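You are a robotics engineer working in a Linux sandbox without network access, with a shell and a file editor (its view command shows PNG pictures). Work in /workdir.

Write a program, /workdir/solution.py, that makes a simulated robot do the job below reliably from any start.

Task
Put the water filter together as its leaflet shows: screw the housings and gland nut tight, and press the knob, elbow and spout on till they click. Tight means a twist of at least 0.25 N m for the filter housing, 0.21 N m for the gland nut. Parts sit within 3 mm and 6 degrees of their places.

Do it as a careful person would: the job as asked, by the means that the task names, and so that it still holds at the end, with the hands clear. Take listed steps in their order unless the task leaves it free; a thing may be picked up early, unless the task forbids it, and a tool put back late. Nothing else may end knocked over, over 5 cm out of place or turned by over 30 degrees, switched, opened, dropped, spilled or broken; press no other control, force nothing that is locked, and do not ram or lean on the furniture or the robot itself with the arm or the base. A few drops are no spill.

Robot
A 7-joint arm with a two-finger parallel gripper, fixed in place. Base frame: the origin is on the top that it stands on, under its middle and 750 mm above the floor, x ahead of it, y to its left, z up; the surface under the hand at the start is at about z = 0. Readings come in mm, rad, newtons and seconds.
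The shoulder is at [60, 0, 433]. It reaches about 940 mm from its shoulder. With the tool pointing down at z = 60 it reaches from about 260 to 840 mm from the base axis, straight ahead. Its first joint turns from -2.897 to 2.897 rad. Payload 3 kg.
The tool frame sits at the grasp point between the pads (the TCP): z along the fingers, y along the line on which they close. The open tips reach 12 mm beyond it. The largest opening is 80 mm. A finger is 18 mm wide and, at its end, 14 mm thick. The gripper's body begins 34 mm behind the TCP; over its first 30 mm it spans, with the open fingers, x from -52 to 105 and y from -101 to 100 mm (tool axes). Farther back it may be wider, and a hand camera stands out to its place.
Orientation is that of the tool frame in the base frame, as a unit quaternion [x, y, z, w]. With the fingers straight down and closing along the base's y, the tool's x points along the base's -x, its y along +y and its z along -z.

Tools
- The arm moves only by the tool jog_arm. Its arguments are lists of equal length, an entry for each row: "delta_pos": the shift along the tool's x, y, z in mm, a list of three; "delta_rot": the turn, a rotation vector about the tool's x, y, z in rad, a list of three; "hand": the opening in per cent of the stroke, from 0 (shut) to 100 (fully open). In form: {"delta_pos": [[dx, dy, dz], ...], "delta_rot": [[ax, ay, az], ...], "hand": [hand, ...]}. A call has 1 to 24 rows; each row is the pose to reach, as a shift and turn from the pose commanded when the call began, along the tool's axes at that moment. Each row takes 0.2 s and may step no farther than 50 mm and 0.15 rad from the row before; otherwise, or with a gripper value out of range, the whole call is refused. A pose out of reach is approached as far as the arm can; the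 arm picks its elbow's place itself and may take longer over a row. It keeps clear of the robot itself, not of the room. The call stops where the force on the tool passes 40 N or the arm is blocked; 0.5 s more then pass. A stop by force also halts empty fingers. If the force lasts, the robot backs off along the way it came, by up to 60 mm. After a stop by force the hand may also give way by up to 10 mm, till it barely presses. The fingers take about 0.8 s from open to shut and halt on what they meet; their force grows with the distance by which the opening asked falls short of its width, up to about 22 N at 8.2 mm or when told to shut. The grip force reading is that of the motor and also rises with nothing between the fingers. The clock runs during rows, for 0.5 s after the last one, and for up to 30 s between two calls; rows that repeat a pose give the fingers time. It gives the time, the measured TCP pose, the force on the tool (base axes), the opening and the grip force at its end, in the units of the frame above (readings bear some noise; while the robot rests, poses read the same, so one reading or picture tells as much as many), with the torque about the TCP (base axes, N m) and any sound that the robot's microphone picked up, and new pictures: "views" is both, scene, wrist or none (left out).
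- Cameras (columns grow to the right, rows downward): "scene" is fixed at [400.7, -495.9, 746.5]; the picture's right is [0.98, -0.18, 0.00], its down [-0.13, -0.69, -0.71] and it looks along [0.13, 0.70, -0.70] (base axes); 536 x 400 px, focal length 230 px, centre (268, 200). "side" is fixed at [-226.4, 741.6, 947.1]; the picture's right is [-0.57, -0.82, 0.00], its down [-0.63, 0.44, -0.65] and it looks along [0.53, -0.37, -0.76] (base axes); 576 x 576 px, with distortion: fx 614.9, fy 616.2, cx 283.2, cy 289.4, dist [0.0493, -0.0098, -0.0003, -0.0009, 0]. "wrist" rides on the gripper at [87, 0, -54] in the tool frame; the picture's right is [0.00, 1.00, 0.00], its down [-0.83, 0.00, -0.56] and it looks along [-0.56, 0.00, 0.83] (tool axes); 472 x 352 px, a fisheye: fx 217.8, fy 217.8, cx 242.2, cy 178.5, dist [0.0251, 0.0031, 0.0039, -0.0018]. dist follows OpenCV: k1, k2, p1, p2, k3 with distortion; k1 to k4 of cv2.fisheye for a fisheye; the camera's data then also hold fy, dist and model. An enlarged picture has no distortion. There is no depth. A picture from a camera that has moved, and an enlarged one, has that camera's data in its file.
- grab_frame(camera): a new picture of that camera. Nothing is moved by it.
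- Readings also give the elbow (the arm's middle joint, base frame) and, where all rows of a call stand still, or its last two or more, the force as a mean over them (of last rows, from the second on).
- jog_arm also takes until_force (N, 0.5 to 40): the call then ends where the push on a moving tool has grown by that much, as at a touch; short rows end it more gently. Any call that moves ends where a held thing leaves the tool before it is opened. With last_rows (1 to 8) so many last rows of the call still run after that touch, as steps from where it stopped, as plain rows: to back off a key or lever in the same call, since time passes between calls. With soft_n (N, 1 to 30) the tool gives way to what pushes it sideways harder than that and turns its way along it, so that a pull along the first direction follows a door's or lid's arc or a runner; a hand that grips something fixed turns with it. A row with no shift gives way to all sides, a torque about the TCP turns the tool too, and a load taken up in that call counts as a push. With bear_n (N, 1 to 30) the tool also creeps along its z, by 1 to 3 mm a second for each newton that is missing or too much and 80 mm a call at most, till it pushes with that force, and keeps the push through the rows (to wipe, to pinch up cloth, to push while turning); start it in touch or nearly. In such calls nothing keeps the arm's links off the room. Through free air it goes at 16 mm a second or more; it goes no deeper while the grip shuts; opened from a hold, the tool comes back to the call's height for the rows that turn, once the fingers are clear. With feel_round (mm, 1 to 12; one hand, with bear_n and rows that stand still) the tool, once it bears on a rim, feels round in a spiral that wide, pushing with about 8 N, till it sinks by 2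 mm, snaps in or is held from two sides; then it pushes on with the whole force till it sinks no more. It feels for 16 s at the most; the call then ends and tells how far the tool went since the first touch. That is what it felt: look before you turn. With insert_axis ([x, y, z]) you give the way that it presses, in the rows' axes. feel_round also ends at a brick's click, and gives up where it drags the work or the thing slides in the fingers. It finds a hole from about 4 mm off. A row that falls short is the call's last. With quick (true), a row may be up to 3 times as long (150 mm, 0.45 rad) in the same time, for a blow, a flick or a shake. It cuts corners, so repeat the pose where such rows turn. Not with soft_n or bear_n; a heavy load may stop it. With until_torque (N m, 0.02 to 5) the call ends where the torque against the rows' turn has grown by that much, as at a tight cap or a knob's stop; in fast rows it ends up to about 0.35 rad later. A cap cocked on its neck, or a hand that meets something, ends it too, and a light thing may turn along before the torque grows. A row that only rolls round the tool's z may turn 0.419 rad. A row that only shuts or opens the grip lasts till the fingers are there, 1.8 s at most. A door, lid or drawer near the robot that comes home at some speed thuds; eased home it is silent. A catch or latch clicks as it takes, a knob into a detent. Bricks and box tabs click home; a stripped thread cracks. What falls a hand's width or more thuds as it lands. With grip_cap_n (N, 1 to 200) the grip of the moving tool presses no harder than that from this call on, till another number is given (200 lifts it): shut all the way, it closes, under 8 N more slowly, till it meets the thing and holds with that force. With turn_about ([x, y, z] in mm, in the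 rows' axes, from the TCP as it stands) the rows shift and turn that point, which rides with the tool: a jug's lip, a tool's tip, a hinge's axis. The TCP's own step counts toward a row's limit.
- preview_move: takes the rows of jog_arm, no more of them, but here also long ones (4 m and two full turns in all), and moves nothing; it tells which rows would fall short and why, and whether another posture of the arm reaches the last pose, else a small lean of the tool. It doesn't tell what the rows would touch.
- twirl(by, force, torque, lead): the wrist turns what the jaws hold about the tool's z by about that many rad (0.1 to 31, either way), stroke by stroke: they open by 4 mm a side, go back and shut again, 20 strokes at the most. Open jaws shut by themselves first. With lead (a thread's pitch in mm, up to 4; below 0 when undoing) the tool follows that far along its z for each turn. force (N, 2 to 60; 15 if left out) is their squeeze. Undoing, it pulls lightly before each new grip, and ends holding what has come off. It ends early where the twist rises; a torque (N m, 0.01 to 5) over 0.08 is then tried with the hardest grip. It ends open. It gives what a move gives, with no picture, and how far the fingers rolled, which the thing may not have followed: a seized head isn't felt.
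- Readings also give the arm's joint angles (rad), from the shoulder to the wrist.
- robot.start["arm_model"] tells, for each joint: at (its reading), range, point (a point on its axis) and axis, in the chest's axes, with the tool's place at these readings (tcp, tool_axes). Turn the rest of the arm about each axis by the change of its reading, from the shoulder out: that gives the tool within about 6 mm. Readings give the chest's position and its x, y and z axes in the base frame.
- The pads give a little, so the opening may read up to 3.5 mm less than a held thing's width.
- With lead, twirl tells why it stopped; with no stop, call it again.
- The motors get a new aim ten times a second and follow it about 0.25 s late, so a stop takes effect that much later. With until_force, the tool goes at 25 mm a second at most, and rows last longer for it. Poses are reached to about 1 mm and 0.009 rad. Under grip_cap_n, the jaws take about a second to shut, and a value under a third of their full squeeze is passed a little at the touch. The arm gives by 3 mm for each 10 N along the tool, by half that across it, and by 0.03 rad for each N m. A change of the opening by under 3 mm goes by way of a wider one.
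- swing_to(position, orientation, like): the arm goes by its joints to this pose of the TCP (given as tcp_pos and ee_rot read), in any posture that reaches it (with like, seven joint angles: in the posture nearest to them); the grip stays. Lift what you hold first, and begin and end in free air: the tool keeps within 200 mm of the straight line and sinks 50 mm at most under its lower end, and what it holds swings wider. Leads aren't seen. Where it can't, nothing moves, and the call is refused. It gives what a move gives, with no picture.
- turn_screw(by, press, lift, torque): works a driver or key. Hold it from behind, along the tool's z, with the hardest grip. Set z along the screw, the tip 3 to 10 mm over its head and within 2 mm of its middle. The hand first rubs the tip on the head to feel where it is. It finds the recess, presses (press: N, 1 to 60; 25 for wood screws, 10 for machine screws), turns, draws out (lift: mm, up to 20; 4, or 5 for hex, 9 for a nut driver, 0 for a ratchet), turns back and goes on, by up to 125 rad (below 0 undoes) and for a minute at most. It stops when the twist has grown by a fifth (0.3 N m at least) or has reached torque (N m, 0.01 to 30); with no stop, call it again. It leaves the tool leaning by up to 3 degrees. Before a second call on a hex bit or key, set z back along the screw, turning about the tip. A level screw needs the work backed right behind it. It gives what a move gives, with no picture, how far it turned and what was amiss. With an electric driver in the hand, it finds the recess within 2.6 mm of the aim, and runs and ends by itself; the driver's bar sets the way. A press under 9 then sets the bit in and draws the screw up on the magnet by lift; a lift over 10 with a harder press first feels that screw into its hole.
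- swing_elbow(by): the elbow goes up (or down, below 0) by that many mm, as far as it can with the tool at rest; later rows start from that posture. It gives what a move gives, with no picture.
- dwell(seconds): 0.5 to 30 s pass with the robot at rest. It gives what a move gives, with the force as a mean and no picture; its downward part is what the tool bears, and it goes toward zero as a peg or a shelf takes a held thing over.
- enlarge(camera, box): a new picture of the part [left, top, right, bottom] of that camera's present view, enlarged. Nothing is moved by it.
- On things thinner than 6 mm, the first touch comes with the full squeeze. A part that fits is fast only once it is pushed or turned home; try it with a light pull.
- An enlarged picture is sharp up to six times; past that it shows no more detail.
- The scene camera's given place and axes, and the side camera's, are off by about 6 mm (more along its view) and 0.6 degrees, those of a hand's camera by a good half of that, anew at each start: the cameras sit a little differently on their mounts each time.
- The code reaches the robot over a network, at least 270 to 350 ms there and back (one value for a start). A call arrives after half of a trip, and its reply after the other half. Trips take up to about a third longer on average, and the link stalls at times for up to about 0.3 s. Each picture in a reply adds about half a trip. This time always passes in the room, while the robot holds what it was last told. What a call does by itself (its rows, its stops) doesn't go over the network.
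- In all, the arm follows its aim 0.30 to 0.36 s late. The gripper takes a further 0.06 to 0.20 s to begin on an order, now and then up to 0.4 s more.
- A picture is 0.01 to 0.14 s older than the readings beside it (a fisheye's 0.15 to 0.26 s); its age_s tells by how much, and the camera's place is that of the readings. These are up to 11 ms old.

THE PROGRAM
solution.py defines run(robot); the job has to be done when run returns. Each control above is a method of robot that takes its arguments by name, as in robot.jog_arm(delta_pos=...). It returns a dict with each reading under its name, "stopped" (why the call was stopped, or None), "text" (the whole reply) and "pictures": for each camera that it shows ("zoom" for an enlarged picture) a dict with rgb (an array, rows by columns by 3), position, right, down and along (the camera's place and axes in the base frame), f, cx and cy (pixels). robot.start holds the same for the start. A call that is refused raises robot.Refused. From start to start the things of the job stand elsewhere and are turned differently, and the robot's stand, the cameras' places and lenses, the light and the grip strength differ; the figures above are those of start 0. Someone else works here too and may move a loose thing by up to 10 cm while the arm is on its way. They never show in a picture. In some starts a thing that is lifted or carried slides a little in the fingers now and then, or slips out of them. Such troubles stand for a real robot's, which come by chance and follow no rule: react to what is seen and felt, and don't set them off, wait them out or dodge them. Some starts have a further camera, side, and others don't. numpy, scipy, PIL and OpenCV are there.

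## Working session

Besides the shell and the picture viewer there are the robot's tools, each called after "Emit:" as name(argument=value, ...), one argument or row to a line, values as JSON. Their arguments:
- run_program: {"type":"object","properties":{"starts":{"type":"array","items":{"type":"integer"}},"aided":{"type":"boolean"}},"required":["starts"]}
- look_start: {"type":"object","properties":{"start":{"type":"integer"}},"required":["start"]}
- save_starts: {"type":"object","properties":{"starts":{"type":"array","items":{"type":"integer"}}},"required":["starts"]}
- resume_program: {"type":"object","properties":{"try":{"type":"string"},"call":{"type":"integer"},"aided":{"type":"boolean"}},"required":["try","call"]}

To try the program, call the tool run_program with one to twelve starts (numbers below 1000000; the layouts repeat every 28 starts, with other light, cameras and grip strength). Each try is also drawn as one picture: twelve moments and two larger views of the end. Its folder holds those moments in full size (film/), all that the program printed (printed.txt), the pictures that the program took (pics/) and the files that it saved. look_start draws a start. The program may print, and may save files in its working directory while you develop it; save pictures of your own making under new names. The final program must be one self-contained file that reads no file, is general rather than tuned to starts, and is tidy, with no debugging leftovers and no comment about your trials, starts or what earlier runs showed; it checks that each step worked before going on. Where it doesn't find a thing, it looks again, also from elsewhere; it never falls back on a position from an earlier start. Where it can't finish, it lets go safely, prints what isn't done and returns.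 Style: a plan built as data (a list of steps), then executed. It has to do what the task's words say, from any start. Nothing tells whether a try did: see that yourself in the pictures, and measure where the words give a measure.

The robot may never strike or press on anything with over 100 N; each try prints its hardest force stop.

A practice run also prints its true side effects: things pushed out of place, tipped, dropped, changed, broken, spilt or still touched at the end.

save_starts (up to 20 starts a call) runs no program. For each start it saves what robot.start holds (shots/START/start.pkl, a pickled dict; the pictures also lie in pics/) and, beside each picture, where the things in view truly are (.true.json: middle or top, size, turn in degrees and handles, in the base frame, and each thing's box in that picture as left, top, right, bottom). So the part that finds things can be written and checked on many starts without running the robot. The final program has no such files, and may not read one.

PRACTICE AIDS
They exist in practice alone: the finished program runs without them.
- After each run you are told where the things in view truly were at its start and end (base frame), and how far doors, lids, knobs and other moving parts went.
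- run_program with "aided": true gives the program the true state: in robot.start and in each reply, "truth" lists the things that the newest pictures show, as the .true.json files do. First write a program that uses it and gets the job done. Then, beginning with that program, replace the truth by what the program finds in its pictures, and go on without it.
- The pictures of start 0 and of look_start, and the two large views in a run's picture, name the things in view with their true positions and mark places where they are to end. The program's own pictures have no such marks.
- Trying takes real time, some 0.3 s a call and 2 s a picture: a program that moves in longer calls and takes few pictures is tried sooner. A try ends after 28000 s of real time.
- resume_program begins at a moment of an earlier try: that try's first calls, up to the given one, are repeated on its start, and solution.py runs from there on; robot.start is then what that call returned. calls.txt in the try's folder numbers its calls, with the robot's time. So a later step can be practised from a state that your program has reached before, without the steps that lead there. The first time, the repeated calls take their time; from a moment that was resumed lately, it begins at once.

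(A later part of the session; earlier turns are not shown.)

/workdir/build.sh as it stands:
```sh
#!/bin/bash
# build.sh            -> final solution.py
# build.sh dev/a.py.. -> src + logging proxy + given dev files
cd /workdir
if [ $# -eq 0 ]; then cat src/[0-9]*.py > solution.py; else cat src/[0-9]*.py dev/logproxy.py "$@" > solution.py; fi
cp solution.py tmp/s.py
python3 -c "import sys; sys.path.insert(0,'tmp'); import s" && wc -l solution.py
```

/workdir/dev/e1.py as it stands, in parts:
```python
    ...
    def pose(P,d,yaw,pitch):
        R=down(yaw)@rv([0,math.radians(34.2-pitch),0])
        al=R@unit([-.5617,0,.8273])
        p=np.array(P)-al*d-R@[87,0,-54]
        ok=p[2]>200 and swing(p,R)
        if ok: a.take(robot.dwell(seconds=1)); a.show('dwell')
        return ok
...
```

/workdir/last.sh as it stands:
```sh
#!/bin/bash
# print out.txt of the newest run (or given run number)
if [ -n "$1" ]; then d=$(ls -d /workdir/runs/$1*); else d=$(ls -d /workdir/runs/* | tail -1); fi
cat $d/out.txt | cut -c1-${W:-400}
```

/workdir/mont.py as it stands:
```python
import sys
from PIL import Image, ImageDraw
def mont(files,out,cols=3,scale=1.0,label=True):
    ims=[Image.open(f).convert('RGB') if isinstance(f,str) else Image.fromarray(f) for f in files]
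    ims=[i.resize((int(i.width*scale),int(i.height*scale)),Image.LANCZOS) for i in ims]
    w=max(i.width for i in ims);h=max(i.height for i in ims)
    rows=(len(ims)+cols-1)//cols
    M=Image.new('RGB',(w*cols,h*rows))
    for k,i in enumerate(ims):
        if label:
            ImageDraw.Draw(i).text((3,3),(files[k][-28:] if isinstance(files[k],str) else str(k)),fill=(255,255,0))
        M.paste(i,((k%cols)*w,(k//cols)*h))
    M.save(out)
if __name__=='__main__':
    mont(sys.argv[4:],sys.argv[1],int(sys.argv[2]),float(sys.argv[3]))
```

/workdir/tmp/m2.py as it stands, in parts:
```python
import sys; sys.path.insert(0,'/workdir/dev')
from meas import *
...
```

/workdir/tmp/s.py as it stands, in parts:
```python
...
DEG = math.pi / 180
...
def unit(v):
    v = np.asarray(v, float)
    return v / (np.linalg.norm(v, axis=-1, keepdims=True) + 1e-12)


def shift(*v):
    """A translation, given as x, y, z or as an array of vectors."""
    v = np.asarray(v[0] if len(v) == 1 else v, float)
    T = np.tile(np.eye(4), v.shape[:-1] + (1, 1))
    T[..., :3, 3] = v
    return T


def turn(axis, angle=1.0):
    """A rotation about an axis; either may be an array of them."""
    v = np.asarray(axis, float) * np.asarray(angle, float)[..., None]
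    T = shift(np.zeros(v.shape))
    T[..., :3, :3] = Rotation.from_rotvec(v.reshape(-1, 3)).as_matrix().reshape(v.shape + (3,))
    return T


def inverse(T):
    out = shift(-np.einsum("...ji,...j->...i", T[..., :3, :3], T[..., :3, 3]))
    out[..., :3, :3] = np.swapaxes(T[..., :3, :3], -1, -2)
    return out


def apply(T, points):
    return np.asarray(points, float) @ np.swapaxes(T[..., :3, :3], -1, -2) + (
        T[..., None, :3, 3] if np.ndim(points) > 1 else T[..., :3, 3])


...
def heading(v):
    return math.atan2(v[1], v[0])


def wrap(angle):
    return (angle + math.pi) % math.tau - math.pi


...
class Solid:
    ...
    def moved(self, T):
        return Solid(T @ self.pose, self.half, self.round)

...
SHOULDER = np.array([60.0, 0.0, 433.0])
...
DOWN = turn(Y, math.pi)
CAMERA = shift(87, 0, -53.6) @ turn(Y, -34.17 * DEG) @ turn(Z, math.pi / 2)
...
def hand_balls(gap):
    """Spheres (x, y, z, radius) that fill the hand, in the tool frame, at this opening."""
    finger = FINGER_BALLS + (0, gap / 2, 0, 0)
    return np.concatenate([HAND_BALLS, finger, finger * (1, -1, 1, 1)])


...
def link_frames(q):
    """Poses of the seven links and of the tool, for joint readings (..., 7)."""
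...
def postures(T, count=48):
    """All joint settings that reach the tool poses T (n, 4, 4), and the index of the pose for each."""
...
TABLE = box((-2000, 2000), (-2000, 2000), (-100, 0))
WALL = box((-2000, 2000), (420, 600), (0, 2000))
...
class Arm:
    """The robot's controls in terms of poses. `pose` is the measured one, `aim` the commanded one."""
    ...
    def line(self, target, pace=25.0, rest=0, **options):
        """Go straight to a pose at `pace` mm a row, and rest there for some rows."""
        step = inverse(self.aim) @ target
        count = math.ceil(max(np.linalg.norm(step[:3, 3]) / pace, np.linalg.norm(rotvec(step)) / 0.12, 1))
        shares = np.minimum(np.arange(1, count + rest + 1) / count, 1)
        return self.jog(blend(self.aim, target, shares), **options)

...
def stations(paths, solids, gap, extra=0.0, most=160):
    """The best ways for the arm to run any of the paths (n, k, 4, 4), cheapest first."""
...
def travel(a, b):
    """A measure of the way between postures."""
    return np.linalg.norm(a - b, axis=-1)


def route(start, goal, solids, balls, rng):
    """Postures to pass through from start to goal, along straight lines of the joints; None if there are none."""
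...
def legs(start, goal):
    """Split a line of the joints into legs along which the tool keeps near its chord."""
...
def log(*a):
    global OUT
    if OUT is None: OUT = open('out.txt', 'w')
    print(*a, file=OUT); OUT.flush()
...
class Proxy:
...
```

```bash
cd /workdir; cat dev/meas.py dev/xhead.py dev/x1.py; ls runs; ls shots/0 shots/0/pics
```

```text
import sys; sys.path.insert(0,'/workdir/tmp'); sys.path.insert(0,'/workdir')
from lib import *
from scipy.optimize import least_squares
from mont import mont
np.set_printoptions(precision=2,suppress=True,linewidth=200)
def fixed(pic,m):
    A=np.array([pic['right'],pic['down'],pic['along']],float); o=dict(pic)
    o['position']=pic['position']+A.T@m[:3]; A2=rv(np.array(m[3:])/1000).T@A
    o['right'],o['down'],o['along']=A2; return o
def feat(rgb):
    I=cv2.GaussianBlur(rgb.astype(np.float32),(0,0),1.0); S=I.sum(-1)+30
    return np.dstack([S/np.median(S)*0.4,3*(I[...,0]-I[...,2])/S,3*(I[...,0]-I[...,1])/S]).astype(np.float32)
def cyl(x,y,z0,z1,r,fl='tbs'): return (np.array([x,y,z0],float),np.array([x,y,z1],float),r,fl)
def hits(C,P,eye,eps=0.3):
    out=np.zeros(len(P),bool); D=eye-P
    for a,b,r,fl in C:
        L=np.linalg.norm(b-a)
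        if L<2*eps or 'h' in fl: continue
        ax=(b-a)/L; h=(P-a)@ax; dh=D@ax+1e-9; p=P-a-h[:,None]*ax; d=D-dh[:,None]*ax
        A=(d*d).sum(1)+1e-9; B=(p*d).sum(1); disc=B*B-A*((p*p).sum(1)-(r-eps)**2); s=np.sqrt(np.maximum(disc,0))
        t0,t1=(eps-h)/dh,(L-eps-h)/dh
        out|=(disc>0)&(np.maximum(np.maximum((-B-s)/A,np.minimum(t0,t1)),0)<np.minimum((-B+s)/A,np.maximum(t0,t1)))
    return out
def samples(C,eye,n=48):
    P=[];T=[]
    for a,b,r,fl in C:
        if 'l' in fl:
            t=np.linspace(.05,.95,30)[:,None]; P.append(a+(b-a)*t); T.append(np.tile(unit(b-a),(30,1))); continue
        ax=unit(b-a); e=eye-a; e=e-(e@ax)*ax; D=np.linalg.norm(e); u=e/D; v=np.cross(ax,u)
        t=np.linspace(0,2*math.pi,n,endpoint=False)[:,None]
        for k,c in(('b',a),('t',b)):
            if k in fl: P.append(c+r*(np.cos(t)*u+np.sin(t)*v)); T.append(-np.sin(t)*u+np.cos(t)*v)
        if 's' in fl:
            c=min(r/D,1); t=np.linspace(.1,.9,8)[:,None]
            if 'e' in fl: t=np.linspace(.05,.95,40)[:,None]
            for sg in(-1,1):
                o=r*(c*u+sg*math.sqrt(1-c*c)*v)
                if 'e' in fl and o[:2]@(a+b)[:2]<0: continue
                P.append(a+(b-a)*t+o); T.append(np.tile(ax,(len(t),1)))
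    return np.concatenate(P),np.concatenate(T)
def measure(views,model,x0,free,keep=lambda P,e:True,ws=(20,12,8,5,3,3),draw=None,percam=False):
    names=list(x0); x=np.array([x0[k] for k in names],float); fi=[names.index(k) for k in free]
    F=[feat(v['rgb']) for v in views]
    def pts(x,i):
        d=dict(zip(names,x)); v=fixed(views[i],[d['m%d'%k] for k in range(6)]); C,R,t=model(d)
        eye=R.T@(v['position']-t); P,T=samples(C,eye); return v,C,eye,P,P@R.T+t,T@R.T
    for w in ws:
        obs=[]
        for i in range(len(views)):
            v,C,eye,P,W,T=pts(x,i); vis=~hits([c for c in C if 'l' not in c[3]],P,eye); uv=project(v,W); vis&=keep(P,eye); t=project(v,W+T*.1)-uv; n=np.stack([t[:,1],-t[:,0]],1); n/=np.linalg.norm(n,axis=1)[:,None]
            vis&=(uv>w+2).all(1)&(uv<v['rgb'].shape[0]-w-2).all(1)
            s=np.arange(-w-1,w+2); q=(uv[:,None]+n[:,None]*s[:,None]-0.5).astype(np.float32)
            pr=cv2.remap(F[i],q[...,0],q[...,1],cv2.INTER_LINEAR); g=np.linalg.norm(pr[:,2:]-pr[:,:-2],axis=-1)
            k=np.clip((g*np.exp(-(s[1:-1]/w)**2)).argmax(1),1,2*w-1); j=np.arange(len(k)); a,b,c=g[j,k-1],g[j,k],g[j,k+1]
            off=k-w+np.clip(0.5*(a-c)/np.minimum(a-2*b+c,-1e-6),-1,1)
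            obs.append((vis,uv+n*off[:,None],n,np.minimum(b/.08,1)))
        def res(y,split=False):
            z=x.copy(); z[fi]=y; o=[]
            for i,(vis,u,n,wt) in enumerate(obs):
                v,_,_,_,W,_=pts(z,i); o.append((((project(v,W)-u)*n).sum(1)*wt)[vis])
            return o if split else np.concatenate(o)
        x[fi]=least_squares(res,x[fi],loss='cauchy',f_scale=w/4,max_nfev=8,diff_step=None).x
    print('med res',[round(float(np.median(abs(r))),2) if len(r) else None for r in res(x[fi],True)])
    if draw:
        ims=[]
        for i in range(len(views)):
            v,C,eye,P,W,T=pts(x,i); im=cv2.resize(v['rgb'],None,fx=2,fy=2,interpolation=cv2.INTER_CUBIC)
            for u in project(v,W)[~hits([c for c in C if 'l' not in c[3]],P,eye)]*2: cv2.circle(im,(int(u[0]),int(u[1])),1,(255,255,0),-1)
            ims.append(im)
        mont([ims[i] for i in draw],'/workdir/tmp/a.png',min(len(draw),3),0.7)
    return dict(zip(names,x))
def show(d): print({k:round(float(v),2) for k,v in d.items()})

def run(robot):
    r = Proxy(robot); a = Arm(r); rng = np.random.default_rng(0)
    def zoom(P, half=50):
        c = apply(inverse(a.pose @ CAMERA), P); t = math.atan2(math.hypot(c[0], c[1]), c[2]); uv = np.array([242, 178]) + 218 * t * (1 + .025 * t * t) * unit(c[:2])
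        u, v = np.clip(uv, half, np.array([472, 352]) - half)
        r.enlarge(camera='wrist', box=[int(u - half), int(v - half), int(u + half), int(v + half)])
        return r.truth
    def tell(P, half=50):
        for t in zoom(P, half):
            if np.linalg.norm((np.array(t['centre']) - P)[:2]) < 40: log('     truth', t['name'], t['centre'], t['yaw'], t['tilt'], t['foot_top_z'])
    B = shift(265, 359.4, 0) @ turn(Z, -90 * DEG); BD = shift(308, 39, 0) @ turn(Z, -91 * DEG); LF = shift(549, 423, 0) @ turn(Z, -97 * DEG)
    fixed = [TABLE, WALL.moved(B)] + [s.moved(B) for s in BASE_SOLIDS] + [s.moved(BD) for s in BOARD_SOLIDS] + [s.moved(LF) for s in LEAFLET_SOLIDS]
    P = {n: Part(n, k, shift(*p)) for n, k, p in [('r1', RING, (227, 121, 18)), ('r2', RING, (225, 41, 18)), ('r3', RING, (224, -39, 18)), ('white', CARTRIDGE, (363, 490, 0)), ('black', CARTRIDGE, (10, 481, 0)), ('orange', CARTRIDGE, (163, 708, 0)),
         ('h1', HOUSING, (107, 502, 0)), ('h2', HOUSING, (376, 714, 0)), ('h3', HOUSING, (189, 798, 0)), ('spindle', SPINDLE, (410, -113, 0)), ('nut', NUT, (340, -116, 0)), ('knob', KNOB, (480, 114, 0))]}
    P['spout'] = Part('spout', SPOUT, BD @ shift(75, 83, 10) @ turn(Z, math.pi))
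    def solids(*without): return fixed + [s for p in P.values() if p not in without for s in p.solids()]
    def B_(u, v, z): return apply(B, (u, v, z))
    def goto(q, balls, without=()):
        t = time.time(); way = route(a.joints, q, solids(*without), balls, rng)
        for w in way:
            for leg in legs(a.joints, w): a.swing(leg)
    def station(pose, h, lean, gap, rise, without, span=0, yaws=range(0, 360, 15)):
        G = np.array([shift(0, 0, h) @ turn(Z, y * DEG) @ turn(Y, lean * DEG) @ DOWN for y in yaws])
        paths = shift(np.outer(np.linspace(0, rise, 4), Z)) @ (pose @ G)[:, None]
        if span: paths = np.concatenate([about(pose[:3, 3], turn(Z, -np.linspace(span, 0, 5)[:-1])) @ paths[:, :1], paths], 1)
        t = time.time(); S = stations(paths, solids(*without), gap); s = min(S, key=lambda s: s.cost + travel(s.joints[-1], a.joints)); log('station', len(S), s.index * 15, round(s.cost, 1), s.joints[0], round(time.time() - t, 2))
        station.all = S; return s, G[s.index]
    def pick(part, lean=0, rise=80, **kw):
        h, width = part.kind.holds[0]; gap = min(80, width + 16)
        s, G = station(part.pose, h, lean, gap, rise, [part], **kw); T = s.poses[0]
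        a.fingers(gap); goto(s.joints[-1], hand_balls(gap))
        a.line(shift(0, 0, 25) @ T); a.line(T, 10, until_force=6); a.fingers(0); a.line(s.poses[-1], 15); tell(a.pose[:3, 3], 70)
        return G
    def bring(part, G, seat, lean=0, rise=80, span=0, **kw):
        h, width = part.kind.holds[0]
        s, G2 = station(seat, h, lean, min(80, width + 10), rise, [part], span, **kw)
        held = np.column_stack([apply(inverse(G), part.kind.balls[:, :3]), part.kind.balls[:, 3]])
        t = time.time(); S = sorted(station.all, key=lambda s: s.cost + 2 * travel(s.joints[-1], a.joints))[:8]
        C = [carrying(a.joints, s, solids(part), np.concatenate([hand_balls(width), held]), rng) for s in S]; k = int(np.argmin([c[1] for c in C])); s = S[k]
        pred = tracked(a.joints, C[k][0])[-1]; log('carry', np.array([c[1] for c in C]), len(C[k][0]), round(time.time() - t, 1))
        a.jog(C[k][0]); log('  pred err', a.joints - pred, 'plan err', a.joints - s.joints[-1]); part.pose = seat
        return s.poses[-4]
    up = lambda d, T: shift(0, 0, d) @ T
    exec(SCRIPT, {**globals(), **locals()})
SCRIPT = '''
V = B_(140, -26, 50); a.opening = 0
a.fingers(40); T = a.pose.copy(); T[:3, 3] = (239, 219.4, 53.5); T = about(V, turn(Z, .35)) @ T
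for tq, step in ((.2, .02), (.25, .02), (.25, .02), (.3, .02), (.3, .02), (.35, .02), (.35, .05), (.45, .05), (.6, .05), (.6, .1), (1.0, .1), (1.0, .1), (1.0, .14)):
    a.line(T); a.fingers(0)
    a.jog(about(V, turn(Z, -np.arange(step, .421, step))) @ T, until_torque=tq); log('   hand turned', round(rotvec(a.pose @ inverse(T))[2] / DEG, 1))
    a.fingers(40); tell(V, 40)
'''
003_start0
004_start17
005_start17
006_start0
007_start0
008_start0
009_start17
010_start12
011_start12
012_start12
013_start12
014_start12
015_start12
016_start12
017_start12
018_start12
019_start12
020_start12
021_start12
022_start12
023_start12
shots/0:
pics
start.pkl

shots/0/pics:
000_scene.json
000_scene.png
000_scene.true.json
000_side.json
000_side.png
000_side.true.json
000_wrist.json
000_wrist.png
000_wrist.true.json
```

View /workdir/start0/pics/000_side.png

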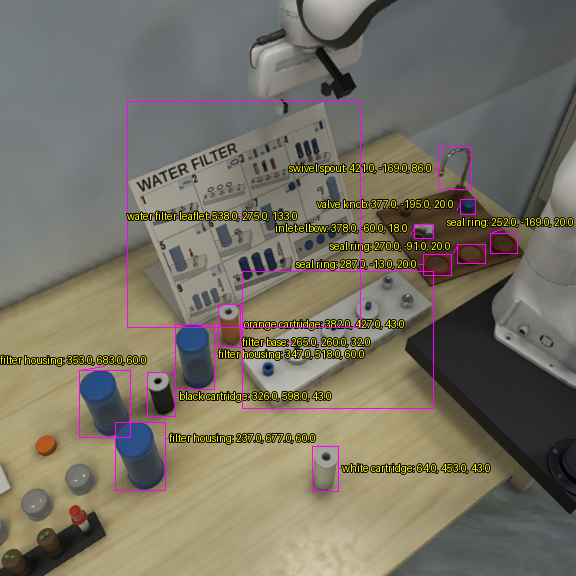

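View /workdir/start0/pics/000_scene.png

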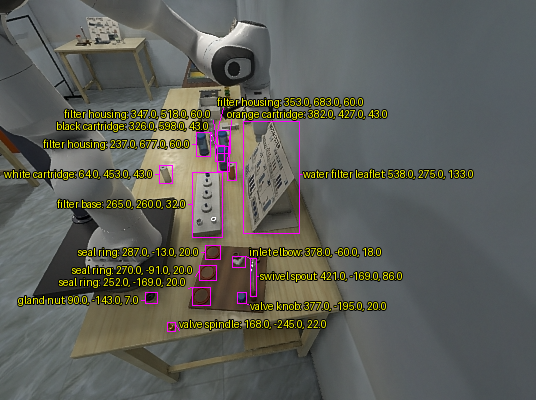

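```bash
cd /workdir; cat shots/0/pics/000_scene.true.json | head -c 1500; echo; cat > dev/layouts.py <<'EOF'
import json,glob,pickle,numpy as np
def things(n):
    out=[]
    for f in sorted(glob.glob(f'/workdir/shots/{n}/pics/*.true.json')):
        d=json.load(open(f)); d=d if isinstance(d,list) else d.get('things',d)
        for t in d:
            if not any(o['name']==t['name'] and np.linalg.norm(np.array(o['centre'])-t['centre'])<3 for o in out): out.append(t)
    return out
if __name__=='__main__':
    for n in range(28):
        s=pickle.load(open(f'/workdir/shots/{n}/start.pkl','rb'))
        T=things(n); b=[t for t in T if 'base' in t['name']]
        print(n,s['tcp_pos'],list(s['pictures']),len(T),[ (t.get('centre'),t['yaw']) for t in b])
EOF
python3 dev/layouts.py
```

```text
{"time_s": 0.0, "things": [{"name": "seal ring", "centre": [287.0, -13.0, 20.0], "size": [55.0, 55.0, 4.0], "yaw": -103.0, "tilt": 0, "foot_top_z": [18.0, 22.0], "box": [205, 245, 220, 259]}, {"name": "white cartridge", "centre": [64.0, 453.0, 43.0], "size": [35.0, 33.0, 85.0], "yaw": -124.0, "tilt": 0, "foot_top_z": [0.0, 85.0], "box": [159, 165, 172, 183]}, {"name": "seal ring", "centre": [270.0, -91.0, 20.0], "size": [55.0, 55.0, 4.0], "yaw": -103.0, "tilt": 0, "foot_top_z": [18.0, 22.0], "box": [199, 265, 216, 280]}, {"name": "black cartridge", "centre": [326.0, 598.0, 43.0], "size": [35.0, 33.0, 85.0], "yaw": 14.0, "tilt": 0, "foot_top_z": [0.0, 85.0], "box": [215, 145, 224, 161]}, {"name": "seal ring", "centre": [252.0, -169.0, 20.0], "size": [55.0, 55.0, 4.0], "yaw": -103.0, "tilt": 0, "foot_top_z": [18.0, 22.0], "box": [192, 287, 210, 305]}, {"name": "orange cartridge", "centre": [382.0, 427.0, 43.0], "size": [35.0, 33.0, 85.0], "yaw": 23.0, "tilt": 0, "foot_top_z": [0.0, 85.0],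 "box": [227, 162, 236, 180]}, {"name": "valve spindle", "centre": [168.0, -245.0, 22.0], "size": [14.0, 14.0, 44.0], "yaw": -122.0, "tilt": 0, "foot_top_z": [0.0, 44.0], "box": [167, 322, 175, 331]}, {"name": "filter housing", "centre": [237.0, 677.0, 60.0], "size": [56.0, 56.0, 120.0], "yaw": -158.0, "tilt": 0, "foot_top_z": [0.0, 120.0], "box": [196, 132, 210, 156]}, {"name": "filter housing", "centre": [347.0, 518.0, 60.0], "size": [56.0, 56.0, 120.0], "yaw": 32.0, "tilt": 0, "foot_top_z": 
0 [486.0, 192.5, 377.7] ['scene', 'wrist', 'side'] 16 [([265.0, 260.0, 32.0], -90.0)]
1 [470.6, 117.9, 301.2] ['scene', 'wrist', 'side'] 16 [([290.0, 215.0, 32.0], 0.0)]
2 [262.0, -464.3, 356.3] ['scene', 'wrist', 'side'] 16 []
3 [65.4, -430.9, 321.3] ['scene', 'wrist', 'side'] 16 []
4 [318.3, -286.3, 298.1] ['scene', 'wrist', 'side'] 16 [([301.0, -74.0, 32.0], -135.0)]
5 [376.2, -372.3, 365.5] ['scene', 'wrist', 'side'] 15 []
6 [552.5, 71.6, 323.5] ['scene', 'wrist', 'side'] 16 []
7 [344.6, -367.6, 297.1] ['scene', 'wrist', 'side'] 16 [([230.0, -145.0, 32.0], -135.0)]
8 [458.4, 21.8, 305.5] ['scene', 'wrist', 'side'] 16 [([265.0, 110.0, 32.0], -90.0)]
9 [444.1, -129.3, 287.2] ['scene', 'wrist', 'side'] 16 []
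10 [411.0, -264.1, 304.8] ['scene', 'wrist', 'side'] 16 [([230.0, -145.0, 32.0], -135.0)]
11 [221.8, -429.3, 320.4] ['scene', 'wrist', 'side'] 16 []
12 [478.2, 82.0, 313.4] ['scene', 'wrist', 'side'] 16 []
13 [312.8, -364.7, 333.8] ['scene', 'wrist', 'side'] 16 [([230.0, -145.0, 32.0], -135.0)]
14 [336.6, -293.5, 277.0] ['scene', 'wrist', 'side'] 16 []
15 [485.2, 2.1, 365.5] ['scene', 'wrist', 'side'] 16 []
16 [418.4, -211.8, 304.6] ['scene', 'wrist', 'side'] 16 []
17 [309.8, 270.3, 326.7] ['scene', 'wrist', 'side'] 16 [([265.0, 60.0, 32.0], -90.0)]
18 [493.7, 0.2, 310.3] ['scene', 'wrist', 'side'] 16 [([301.0, -74.0, 32.0], -135.0)]
19 [439.4, -315.2, 275.0] ['scene', 'wrist', 'side'] 16 []
20 [183.5, -375.3, 309.4] ['scene', 'wrist', 'side'] 16 []
21 [402.0, -271.5, 278.9] ['scene', 'wrist', 'side'] 16 [([230.0, -145.0, 32.0], -135.0)]
22 [517.1, -63.8, 367.7] ['scene', 'wrist', 'side'] 16 [([301.0, -74.0, 32.0], -135.0)]
23 [296.5, -440.0, 327.4] ['scene', 'wrist', 'side'] 16 []
24 [469.1, -124.2, 342.3] ['scene', 'wrist', 'side'] 16 [([265.0, -40.0, 32.0], -90.0)]
25 [425.5, -254.6, 321.7] ['scene', 'wrist', 'side'] 16 [([301.0, -74.0, 32.0], -135.0)]
26 [103.4, -549.1, 365.4] ['scene', 'wrist', 'side'] 15 []
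27 [402.4, -270.9, 307.7] ['scene', 'wrist', 'side'] 16 [([230.0, -145.0, 32.0], -135.0)]
```

```bash
cd /workdir; cat > dev/map.py <<'EOF'
import sys; sys.path.insert(0,'/workdir/dev'); sys.path.insert(0,'/workdir')
from layouts import *
import cv2, math
from mont import mont
ims=[]
col={'ring':(255,0,0),'white':(150,150,150),'black':(0,0,0),'orange':(255,140,0),'housing':(0,80,255),'spindle':(200,170,0),'nut':(90,90,90),'knob':(0,200,255),'elbow':(255,0,255),'spout':(0,160,0)}
S=0.16
for n in range(28):
    im=np.full((300,260,3),255,np.uint8); P=lambda p:(int(90+p[0]*S),int(150-p[1]*S))
    cv2.rectangle(im,P((-200,-135)),P((145,210)),(60,60,60),-1); cv2.circle(im,P((60,0)),int(780*S),(200,200,200),1)
    s=pickle.load(open(f'/workdir/shots/{n}/start.pkl','rb'))
    for t in things(n):
        c=t['centre']; k=[k for k in col if k in t['name']]
        if k: cv2.circle(im,P(c),max(2,int(t['size'][0]/2*S)),col[k[0]],-1)
        else:
            box=cv2.boxPoints(((0,0),tuple(t['size'][:2]),t['yaw']))+c[:2]; cv2.polylines(im,[np.array([P(p) for p in box])],True,(0,0,0),1)
    cv2.drawMarker(im,P(s['tcp_pos']),(255,0,0),cv2.MARKER_CROSS,8); cv2.drawMarker(im,P(s['pictures']['scene']['position']),(0,200,0),cv2.MARKER_DIAMOND,8)
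    cv2.putText(im,str(n),(4,16),0,.6,(0,0,0),1); cv2.rectangle(im,(0,0),(259,299),(0,0,0),1); ims.append(im)
mont(ims,'/workdir/tmp/a.png',7,1)
EOF
python3 dev/map.py
```

```text
(no output)
```

View /workdir/tmp/a.png

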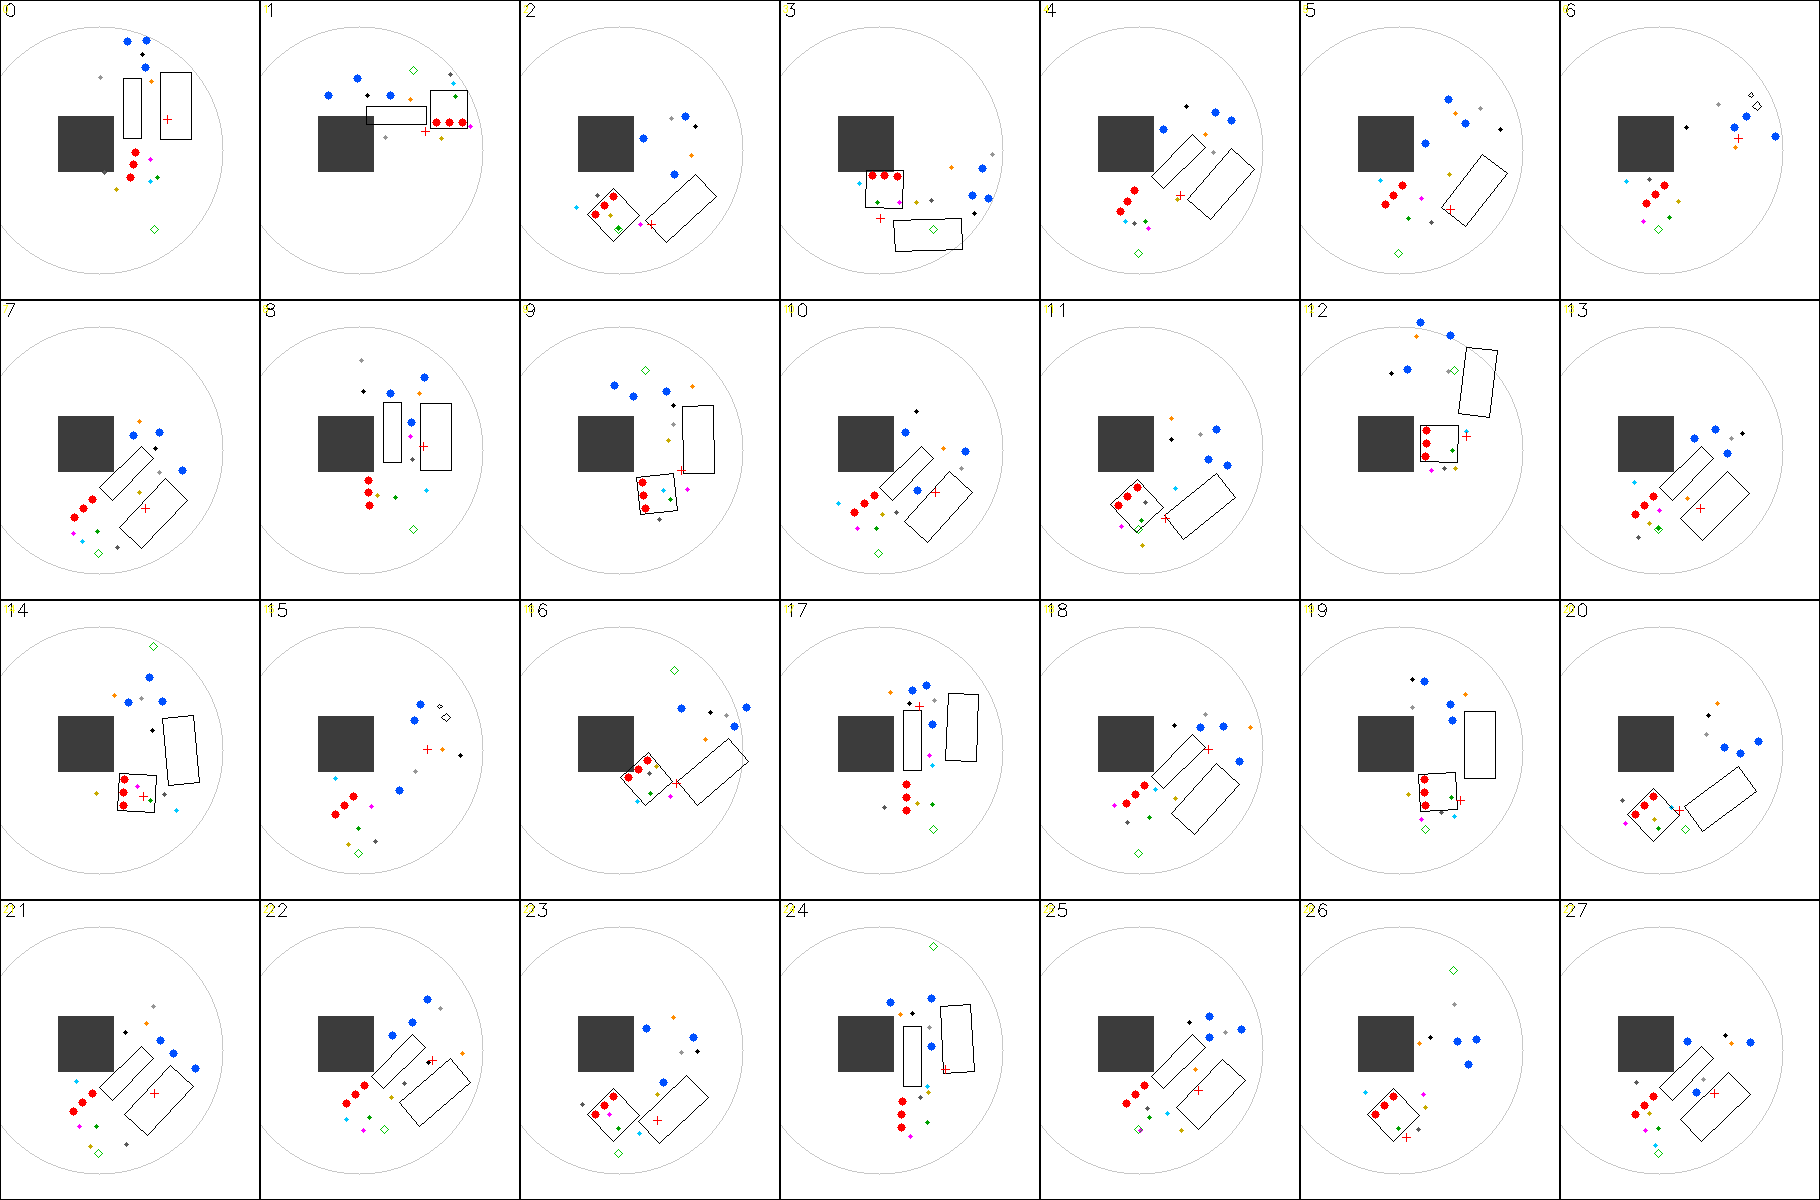

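```bash
cd /workdir
./build.sh; cat > tmp/t.py <<'EOF'
import sys; sys.path.insert(0,'/workdir/tmp')
from s import *
np.set_printoptions(precision=2,suppress=True)
for lean in (16,20,24):
    T=shift(60+420,0,500)@turn(Y,-lean*DEG)@turn(Z,math.pi)@DOWN
    q,i=postures(T[None],200); k=np.argmin(abs(q[:,2])+abs(q[:,0])); C=T@CAMERA
    F=link_frames(q[k]); print(lean,q[k],C[:3,3],C[:3,2],np.degrees(math.asin(C[0,2])), F[:,:3,3].round().tolist())
EOF
python3 tmp/t.py; cat runs/022_start12/pics/491_zoom.json; ls runs/022_start12 | head -20; python3 -c "
import json,pickle
for n in (0,1,2,5):
    s=pickle.load(open(f'shots/{n}/start.pkl','rb'));p=s['pictures']['wrist'];print({k:(v if k!='rgb' else v.shape) for k,v in p.items()})
"
```

```text
553 solution.py
16 [ 0.01 -0.59 -0.01  2.55 -0.01  0.91 -3.14] [548.86  -0.   575.5 ] [-0.31  0.   -0.95] -18.170000000000012 [[60.0, 0.0, 433.0], [60.0, 0.0, 433.0], [-117.0, -1.0, 695.0], [-49.0, -1.0, 741.0], [338.0, -0.0, 675.0], [338.0, -0.0, 675.0], [423.0, 0.0, 699.0], [480.0, 0.0, 500.0]]
20 [ 0.01 -0.63 -0.01  2.6  -0.01  0.82 -3.14] [543.42  -0.   580.12] [-0.24  0.   -0.97] -14.170000000000005 [[60.0, 0.0, 433.0], [60.0, 0.0, 433.0], [-126.0, -1.0, 688.0], [-59.0, -1.0, 737.0], [327.0, -0.0, 664.0], [327.0, -0.0, 664.0], [409.0, -0.0, 695.0], [480.0, -0.0, 500.0]]
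24 [ 0.01 -0.66 -0.01  2.65 -0.01  0.74 -3.14] [537.68  -0.   584.35] [-0.18  0.   -0.98] -10.170000000000005 [[60.0, 0.0, 433.0], [60.0, 0.0, 433.0], [-134.0, -1.0, 682.0], [-69.0, -1.0, 733.0], [315.0, -0.0, 653.0], [315.0, -0.0, 653.0], [396.0, 0.0, 689.0], [480.0, 0.0, 500.0]]
{"position": [340.6, -104.2, 134.2], "right": [0.2571, -0.9664, -0.0039], "down": [-0.8006, -0.2153, 0.5591], "along": [-0.5411, -0.1406, -0.8291], "f": 993.7, "cx": 237.0, "cy": 228.4, "age_s": 0.194}calls.txt
film
film.png
out.txt
pics
pose.pkl
printed.txt
solution.py
{'position': array([399.1, 192.3, 431.2]), 'right': array([-8.e-04,  1.e+00, -4.e-04]), 'down': array([0.8273, 0.0009, 0.5617]), 'along': array([ 5.617e-01,  2.000e-04, -8.273e-01]), 'f': 217.8, 'cx': 242.2, 'cy': 178.5, 'fy': 217.8, 'dist': array([ 0.0251,  0.0031,  0.0039, -0.0018]), 'model': 'fisheye', 'age_s': 0.222, 'rgb': (352, 472, 3)}
{'position': array([384.3, 118.3, 354.8]), 'right': array([-5.0e-04,  1.0e+00, -1.1e-03]), 'down': array([0.8274, 0.0011, 0.5615]), 'along': array([ 5.615e-01, -7.000e-04, -8.274e-01]), 'f': 217.8, 'cx': 242.2, 'cy': 178.5, 'fy': 217.8, 'dist': array([ 0.0251,  0.0031,  0.0039, -0.0018]), 'model': 'fisheye', 'age_s': 0.193, 'rgb': (352, 472, 3)}
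{'position': array([ 175.1, -463.8,  409.9]), 'right': array([ 1.8e-03,  1.0e+00, -5.0e-04]), 'down': array([ 0.8262, -0.0011,  0.5635]), 'along': array([ 0.5635, -0.0014, -0.8262]), 'f': 217.8, 'cx': 242.2, 'cy': 178.5, 'fy': 217.8, 'dist': array([ 0.0251,  0.0031,  0.0039, -0.0018]), 'model': 'fisheye', 'age_s': 0.214, 'rgb': (352, 472, 3)}
{'position': array([ 289.9, -372.2,  419.1]), 'right': array([ 5.e-04,  1.e+00, -1.e-03]), 'down': array([8.271e-01, 2.000e-04, 5.620e-01]), 'along': array([ 0.562 , -0.0011, -0.8271]), 'f': 217.8, 'cx': 242.2, 'cy': 178.5, 'fy': 217.8, 'dist': array([ 0.0251,  0.0031,  0.0039, -0.0018]), 'model': 'fisheye', 'age_s': 0.206, 'rgb': (352, 472, 3)}
```

```bash
cd /workdir; cat > dev/survey.py <<'EOF'

def run(robot):
    r = Proxy(robot); a = Arm(r); rng = np.random.default_rng(0); data = []; known = []
    lens = robot.start['pictures']['wrist']
    def shoot(tag, uv, half):
        u, v = np.clip(uv, half, np.array([472, 352]) - half)
        box = [int(u - half), int(v - half), int(u + half), int(v + half)]
        p = r.enlarge(camera='wrist', box=box)['pictures']['zoom']
        data.append(dict(tag=tag, pic=p, pose=a.pose.copy(), joints=a.joints.copy(), truth=r.truth, box=box))
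        for t in r.truth:
            if not any(o['name'] == t['name'] and np.linalg.norm(np.array(o['centre']) - t['centre']) < 4 for o in known): known.append(t)
    def pixel(P):
        c = apply(inverse(a.pose @ CAMERA), P); t = math.atan2(math.hypot(c[0], c[1]), c[2]); return np.array([242, 178]) + 218 * t * (1 + .025 * t * t) * unit(c[:2])
    def swing(q):
        for leg in legs(a.joints, q): a.swing(leg)
    a.line(shift(0, 0, 460 - a.pose[2, 3]) @ a.pose, 45)
    Q = np.array([a.joints[0], -0.55, 0, 2.62, 0, 0.72, -math.pi]); swing(Q); done = []
    for az in range(-120, 121, 30):
        Q[0] = az * DEG; swing(Q.copy()); shoot('survey', (242, 118), 118)
        for t in list(known):
            c = np.array(t['centre'])
            if abs(wrap(heading(c - SHOULDER) - Q[0])) < 15.5 * DEG and any(k in t['name'] for k in ('nut', 'knob', 'elbow', 'spindle')) and t['name'] not in done:
                done.append(t['name']); shoot(t['name'], pixel(c), 40)
    get = lambda k: [t for t in known if k in t['name']]
    try:
        b = get('filter base')[0]; B = shift(*b['centre'][:2], 0) @ turn(Z, b['yaw'] * DEG)
        solids = [TABLE, WALL.moved(B), box((-2000, 2000), (-2000, 2000), (0, 150))]
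        for l in get('leaflet'): solids.append(box((-215, 215), (-100, 100), (0, 270)).moved(shift(*l['centre'][:2], 0) @ turn(Z, l['yaw'] * DEG)))
        for u, spins in ((-120, (-20, 0, 20)), (-120, (160, 180, 200)), (110, (70, 90, 110)), (110, (250, 270, 290))):
            target = apply(B, (u, 0, 32))
            T = np.array([shift(target) @ turn(Z, az * DEG) @ turn(Y, tilt * DEG) @ turn(Z, -az * DEG) @ turn(Z, b['yaw'] * DEG + s * DEG) @ shift(0, 0, 330) @ turn(X, math.pi) @ turn(X, -12 * DEG) @ inverse(CAMERA)
                          for az in range(0, 360, 45) for tilt in (8, 20) for s in spins])
            S = stations(T[:, None], solids, 80)
            if not S: log('no view', u, spins); continue
            s = min(S, key=lambda s: s.cost + travel(s.joints[-1], a.joints))
            for w in route(a.joints, s.joints[-1], solids, hand_balls(80), rng): swing(w)
            shoot('base', pixel(target), 80)
    except Exception: log(traceback.format_exc())
    pickle.dump(dict(views=data, known=known, start={k: v for k, v in robot.start.items()}), open('survey.pkl', 'wb'))
EOF
./build.sh dev/survey.py; python3 -c "
import sys; sys.path.insert(0,'tmp')
from s import *
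F=link_frames(np.array([0,-0.55,0,2.62,0,.72,-math.pi]));print(F[7].round(2),(F[7]@CAMERA).round(2))"
```

```text
625 solution.py
[[  0.94  -0.     0.34 495.7 ]
 [ -0.    -1.    -0.    -0.  ]
 [  0.34   0.    -0.94 470.09]
 [  0.     0.     0.     1.  ]] [[ -0.    -0.97  -0.24 558.92]
 [ -1.     0.    -0.    -0.  ]
 [  0.     0.24  -0.97 550.37]
 [  0.     0.     0.     1.  ]]
```

Emit:
run_program(
  starts=[0,1,2],
  aided=true,
)

```text
start 0: the program crashed; ended at 35 s after 24 calls; force stops 0; side effects: none; picture: runs/024_start0/film.png
truly, at the start (base frame, mm): seal ring middle [287.0, -13.0, 20.0], turned -103.0 degrees; white cartridge middle [64.0, 453.0, 43.0], turned -124.0 degrees; seal ring middle [270.0, -91.0, 20.0], turned -103.0 degrees; black cartridge middle [326.0, 598.0, 43.0], turned 14.0 degrees; seal ring middle [252.0, -169.0, 20.0], turned -103.0 degrees; orange cartridge middle [382.0, 427.0, 43.0], turned 23.0 degrees; valve spindle middle [168.0, -245.0, 22.0], turned -122.0 degrees; filter housing middle [237.0, 677.0, 60.0], turned -158.0 degrees; filter housing middle [347.0, 518.0, 60.0], turned 32.0 degrees; filter housing middle [353.0, 683.0, 60.0], turned 45.0 degrees; gland nut middle [90.0, -143.0, 7.0], turned 77.0 degrees; valve knob middle [377.0, -195.0, 20.0], turned 86.0 degrees; swivel spout middle [421.0, -169.0, 86.0], turned 167.0 degrees; inlet elbow middle [378.0, -60.0, 18.0], turned -39.0 degrees; water filter leaflet middle [538.0, 275.0, 133.0], turned -90.0 degrees; filter base middle [265.0, 260.0, 32.0], turned -90.0 degrees
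truly, at the end (base frame, mm): seal ring middle [287.0, -13.0, 20.0], turned -103.0 degrees; white cartridge middle [64.0, 453.0, 43.0], turned -124.0 degrees; seal ring middle [270.0, -91.0, 20.0], turned -103.0 degrees; black cartridge middle [326.0, 598.0, 43.0], turned 14.0 degrees; seal ring middle [252.0, -169.0, 20.0], turned -103.0 degrees; orange cartridge middle [382.0, 427.0, 43.0], turned 23.0 degrees; valve spindle middle [168.0, -245.0, 22.0], turned -122.0 degrees; filter housing middle [237.0, 677.0, 60.0], turned -158.0 degrees; filter housing middle [347.0, 518.0, 60.0], turned 32.0 degrees; filter housing middle [353.0, 683.0, 60.0], turned 45.0 degrees; gland nut middle [90.0, -143.0, 7.0], turned 77.0 degrees; valve knob middle [377.0, -195.0, 20.0], turned 86.0 degrees; swivel spout middle [421.0, -169.0, 86.0], turned 167.0 degrees; inlet elbow middle [378.0, -60.0, 18.0], turned -39.0 degrees
Traceback (most recent call last):
  File "solution.py", line 605, in run
    Q[0] = az * DEG; swing(Q.copy()); shoot('survey', (242, 118), 118)
                     ~~~~~^^^^^^^^^^
  File "solution.py", line 601, in swing
    for leg in legs(a.joints, q): a.swing(leg)
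                                  ~~~~~~~^^^^^
  File "solution.py", line 408, in swing
    self.read(self.robot.swing_to(position=tool[:3, 3].tolist(), like=joints.tolist(),
              ~~~~~~~~~~~~~~~~~~~^^^^^^^^^^^^^^^^^^^^^^^^^^^^^^^^^^^^^^^^^^^^^^^^^^^^^
  File "solution.py", line 574, in call
    try: r = fn(**kw)
             ~~^^^^^^
Refused: it found no way there; nothing moved

start 1: the program crashed; ended at 35 s after 24 calls; force stops 0; side effects: none; picture: runs/024_start1/film.png
truly, at the start (base frame, mm): seal ring middle [540.0, 170.0, 20.0], turned 0.0 degrees; white cartridge middle [220.0, 76.0, 43.0], turned -10.0 degrees; seal ring middle [620.0, 170.0, 20.0], turned 0.0 degrees; black cartridge middle [107.0, 340.0, 43.0], turned -126.0 degrees; seal ring middle [700.0, 170.0, 20.0], turned 0.0 degrees; orange cartridge middle [377.0, 315.0, 43.0], turned -53.0 degrees; valve spindle middle [570.0, 75.0, 22.0], turned -100.0 degrees; filter housing middle [-133.0, 342.0, 60.0], turned 51.0 degrees; filter housing middle [252.0, 341.0, 60.0], turned 157.0 degrees; filter housing middle [46.0, 450.0, 60.0], turned -91.0 degrees; gland nut middle [630.0, 469.0, 7.0], turned 119.0 degrees; valve knob middle [648.0, 417.0, 10.0], turned -173.0 degrees; swivel spout middle [662.0, 335.0, 86.0], turned -90.0 degrees; inlet elbow middle [750.0, 148.0, 11.0], turned 102.0 degrees; filter base middle [290.0, 215.0, 32.0], turned 0.0 degrees; filter parts board middle [620.0, 252.0, 22.0], turned 0.0 degrees
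truly, at the end (base frame, mm): seal ring middle [540.0, 170.0, 20.0], turned 0.0 degrees; white cartridge middle [220.0, 76.0, 43.0], turned -10.0 degrees; seal ring middle [620.0, 170.0, 20.0], turned 0.0 degrees; black cartridge middle [107.0, 340.0, 43.0], turned -126.0 degrees; seal ring middle [700.0, 170.0, 20.0], turned 0.0 degrees; orange cartridge middle [377.0, 315.0, 43.0], turned -53.0 degrees; valve spindle middle [570.0, 75.0, 22.0], turned -100.0 degrees; filter housing middle [-133.0, 342.0, 60.0], turned 51.0 degrees; filter housing middle [252.0, 341.0, 60.0], turned 157.0 degrees; filter housing middle [46.0, 450.0, 60.0], turned -91.0 degrees; gland nut middle [630.0, 469.0, 7.0], turned 119.0 degrees; valve knob middle [648.0, 417.0, 10.0], turned -173.0 degrees; swivel spout middle [662.0, 335.0, 86.0], turned -90.0 degrees; inlet elbow middle [750.0, 148.0, 11.0], turned 102.0 degrees
Traceback (most recent call last):
  File "solution.py", line 605, in run
    Q[0] = az * DEG; swing(Q.copy()); shoot('survey', (242, 118), 118)
                     ~~~~~^^^^^^^^^^
  File "solution.py", line 601, in swing
    for leg in legs(a.joints, q): a.swing(leg)
                                  ~~~~~~~^^^^^
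  File "solution.py", line 408, in swing
    self.read(self.robot.swing_to(position=tool[:3, 3].tolist(), like=joints.tolist(),
              ~~~~~~~~~~~~~~~~~~~^^^^^^^^^^^^^^^^^^^^^^^^^^^^^^^^^^^^^^^^^^^^^^^^^^^^^
  File "solution.py", line 574, in call
    try: r = fn(**kw)
             ~~^^^^^^
Refused: it found no way there; nothing moved

start 2: the program crashed; ended at 28 s after 23 calls; force stops 0; side effects: none; picture: runs/024_start2/film.png
truly, at the start (base frame, mm): seal ring middle [21.0, -290.0, 20.0], turned -135.0 degrees; white cartridge middle [383.0, 195.0, 43.0], turned 107.0 degrees; seal ring middle [-35.0, -346.0, 20.0], turned -135.0 degrees; black cartridge middle [532.0, 146.0, 43.0], turned 135.0 degrees; seal ring middle [-92.0, -403.0, 20.0], turned -135.0 degrees; orange cartridge middle [507.0, -35.0, 43.0], turned -126.0 degrees; valve spindle middle [0.0, -409.0, 32.0], turned 112.0 degrees; filter housing middle [212.0, 71.0, 60.0], turned 129.0 degrees; filter housing middle [471.0, 212.0, 60.0], turned 39.0 degrees; filter housing middle [406.0, -154.0, 60.0], turned -179.0 degrees; gland nut middle [-80.0, -284.0, 7.0], turned 87.0 degrees; valve knob middle [-211.0, -359.0, 10.0], turned 94.0 degrees; swivel spout middle [52.0, -493.0, 86.0], turned 135.0 degrees; inlet elbow middle [191.0, -466.0, 8.0], turned -106.0 degrees; water filter leaflet middle [444.0, -365.0, 133.0], turned -137.0 degrees; filter parts board middle [23.0, -405.0, 22.0], turned -135.0 degrees
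truly, at the end (base frame, mm): seal ring middle [21.0, -290.0, 20.0], turned -135.0 degrees; white cartridge middle [383.0, 195.0, 43.0], turned 107.0 degrees; seal ring middle [-35.0, -346.0, 20.0], turned -135.0 degrees; black cartridge middle [532.0, 146.0, 43.0], turned 135.0 degrees; seal ring middle [-92.0, -403.0, 20.0], turned -135.0 degrees; orange cartridge middle [507.0, -35.0, 43.0], turned -126.0 degrees; valve spindle middle [0.0, -409.0, 32.0], turned 112.0 degrees; filter housing middle [212.0, 71.0, 60.0], turned 129.0 degrees; filter housing middle [471.0, 212.0, 60.0], turned 39.0 degrees; filter housing middle [406.0, -154.0, 60.0], turned -179.0 degrees; gland nut middle [-80.0, -284.0, 7.0], turned 87.0 degrees; valve knob middle [-211.0, -359.0, 10.0], turned 94.0 degrees; swivel spout middle [52.0, -493.0, 86.0], turned 135.0 degrees; inlet elbow middle [191.0, -466.0, 8.0], turned -106.0 degrees
Traceback (most recent call last):
  File "solution.py", line 605, in run
    Q[0] = az * DEG; swing(Q.copy()); shoot('survey', (242, 118), 118)
                     ~~~~~^^^^^^^^^^
  File "solution.py", line 601, in swing
    for leg in legs(a.joints, q): a.swing(leg)
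                                  ~~~~~~~^^^^^
  File "solution.py", line 408, in swing
    self.read(self.robot.swing_to(position=tool[:3, 3].tolist(), like=joints.tolist(),
              ~~~~~~~~~~~~~~~~~~~^^^^^^^^^^^^^^^^^^^^^^^^^^^^^^^^^^^^^^^^^^^^^^^^^^^^^
  File "solution.py", line 574, in call
    try: r = fn(**kw)
             ~~^^^^^^
Refused: it found no way there; nothing moved
```

```bash
cd /workdir; ls runs | tail -3; W=200 ./last.sh | head -30
```

```text
024_start0
024_start1
024_start2
  #1 jog_a n=3 d=0,0,-103.7 r=0,0,0 h=80.0 > t1 p 261.4,-462.9,459.9 F -1.2,0,-0.2 M 0.01,-0.02,-0.01 g 80.0  
  #2 swing  > t5 p 246.3,-394.1,470.3 F -0.2,0.7,-0.5 M -0.02,-0.01,0.02 g 80.0  
  #3 swing  > t8 p -158.1,-377.1,469.8 F 1,-0.3,-0.8 M -0.01,0.01,-0.03 g 80.0  
  #7 swing  > t11 p 60.4,-435.6,470.1 F 0.3,0.1,0.4 M 0,0.01,-0.02 g 80.0  
  #10 swing  > t14 p 277.8,-377.3,469.7 F 0.6,0.3,-0.5 M 0.01,-0.01,0 g 80.0  
  #13 swing  > t17 p 437.1,-217.7,469.6 F 0.2,-0.1,0.5 M 0.04,-0.02,0.02 g 80.0  
  #15 swing  > t20 p 496.1,0.3,470.5 F -1,-0.3,0.1 M 0,-0.03,0.01 g 80.0  
  #17 swing  > t22 p 436.8,218,470.4 F 0.1,0.1,-0.4 M -0.01,0,0.05 g 80.0  
  #19 swing  > t24 p 277.7,377.4,470 F -0.5,0.4,-2.2 M -0.01,0.02,-0.01 g 80.0  
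  #21 swing  > t27 p 59.8,435.7,469.9 F -0.5,-0.2,-1.3 M 0.02,0.01,-0.01 g 80.0  
  #23 swing_to {'position': [-157.85, 377.33, 470.09]} REFUSED it found no way there; nothing moved
```

```bash
cd /workdir; ls runs/024_start0/pics | head -40 | tr '\n' ' '; cat runs/024_start0/pics/004_zoom.json; python3 - <<'EOF'
import glob,json,sys
sys.path.insert(0,'.')
from mont import mont
import cv2
fs=[f for f in sorted(glob.glob('runs/024_start0/pics/*_zoom.png'))]
mont(fs,'tmp/a.png',4,0.9)
EOF
```

```text
000_scene.json 000_scene.png 000_side.json 000_side.png 000_wrist.json 000_wrist.png 007_zoom.json 007_zoom.png 009_zoom.json 009_zoom.png 010_zoom.json 010_zoom.png 013_zoom.json 013_zoom.png 014_zoom.json 014_zoom.png 016_zoom.json 016_zoom.png 017_zoom.json 017_zoom.png 020_zoom.json 020_zoom.png 021_zoom.json 021_zoom.png 023_zoom.json 023_zoom.png 026_zoom.json 026_zoom.png 028_zoom.json 028_zoom.png cat: runs/024_start0/pics/004_zoom.json: No such file or directory
```

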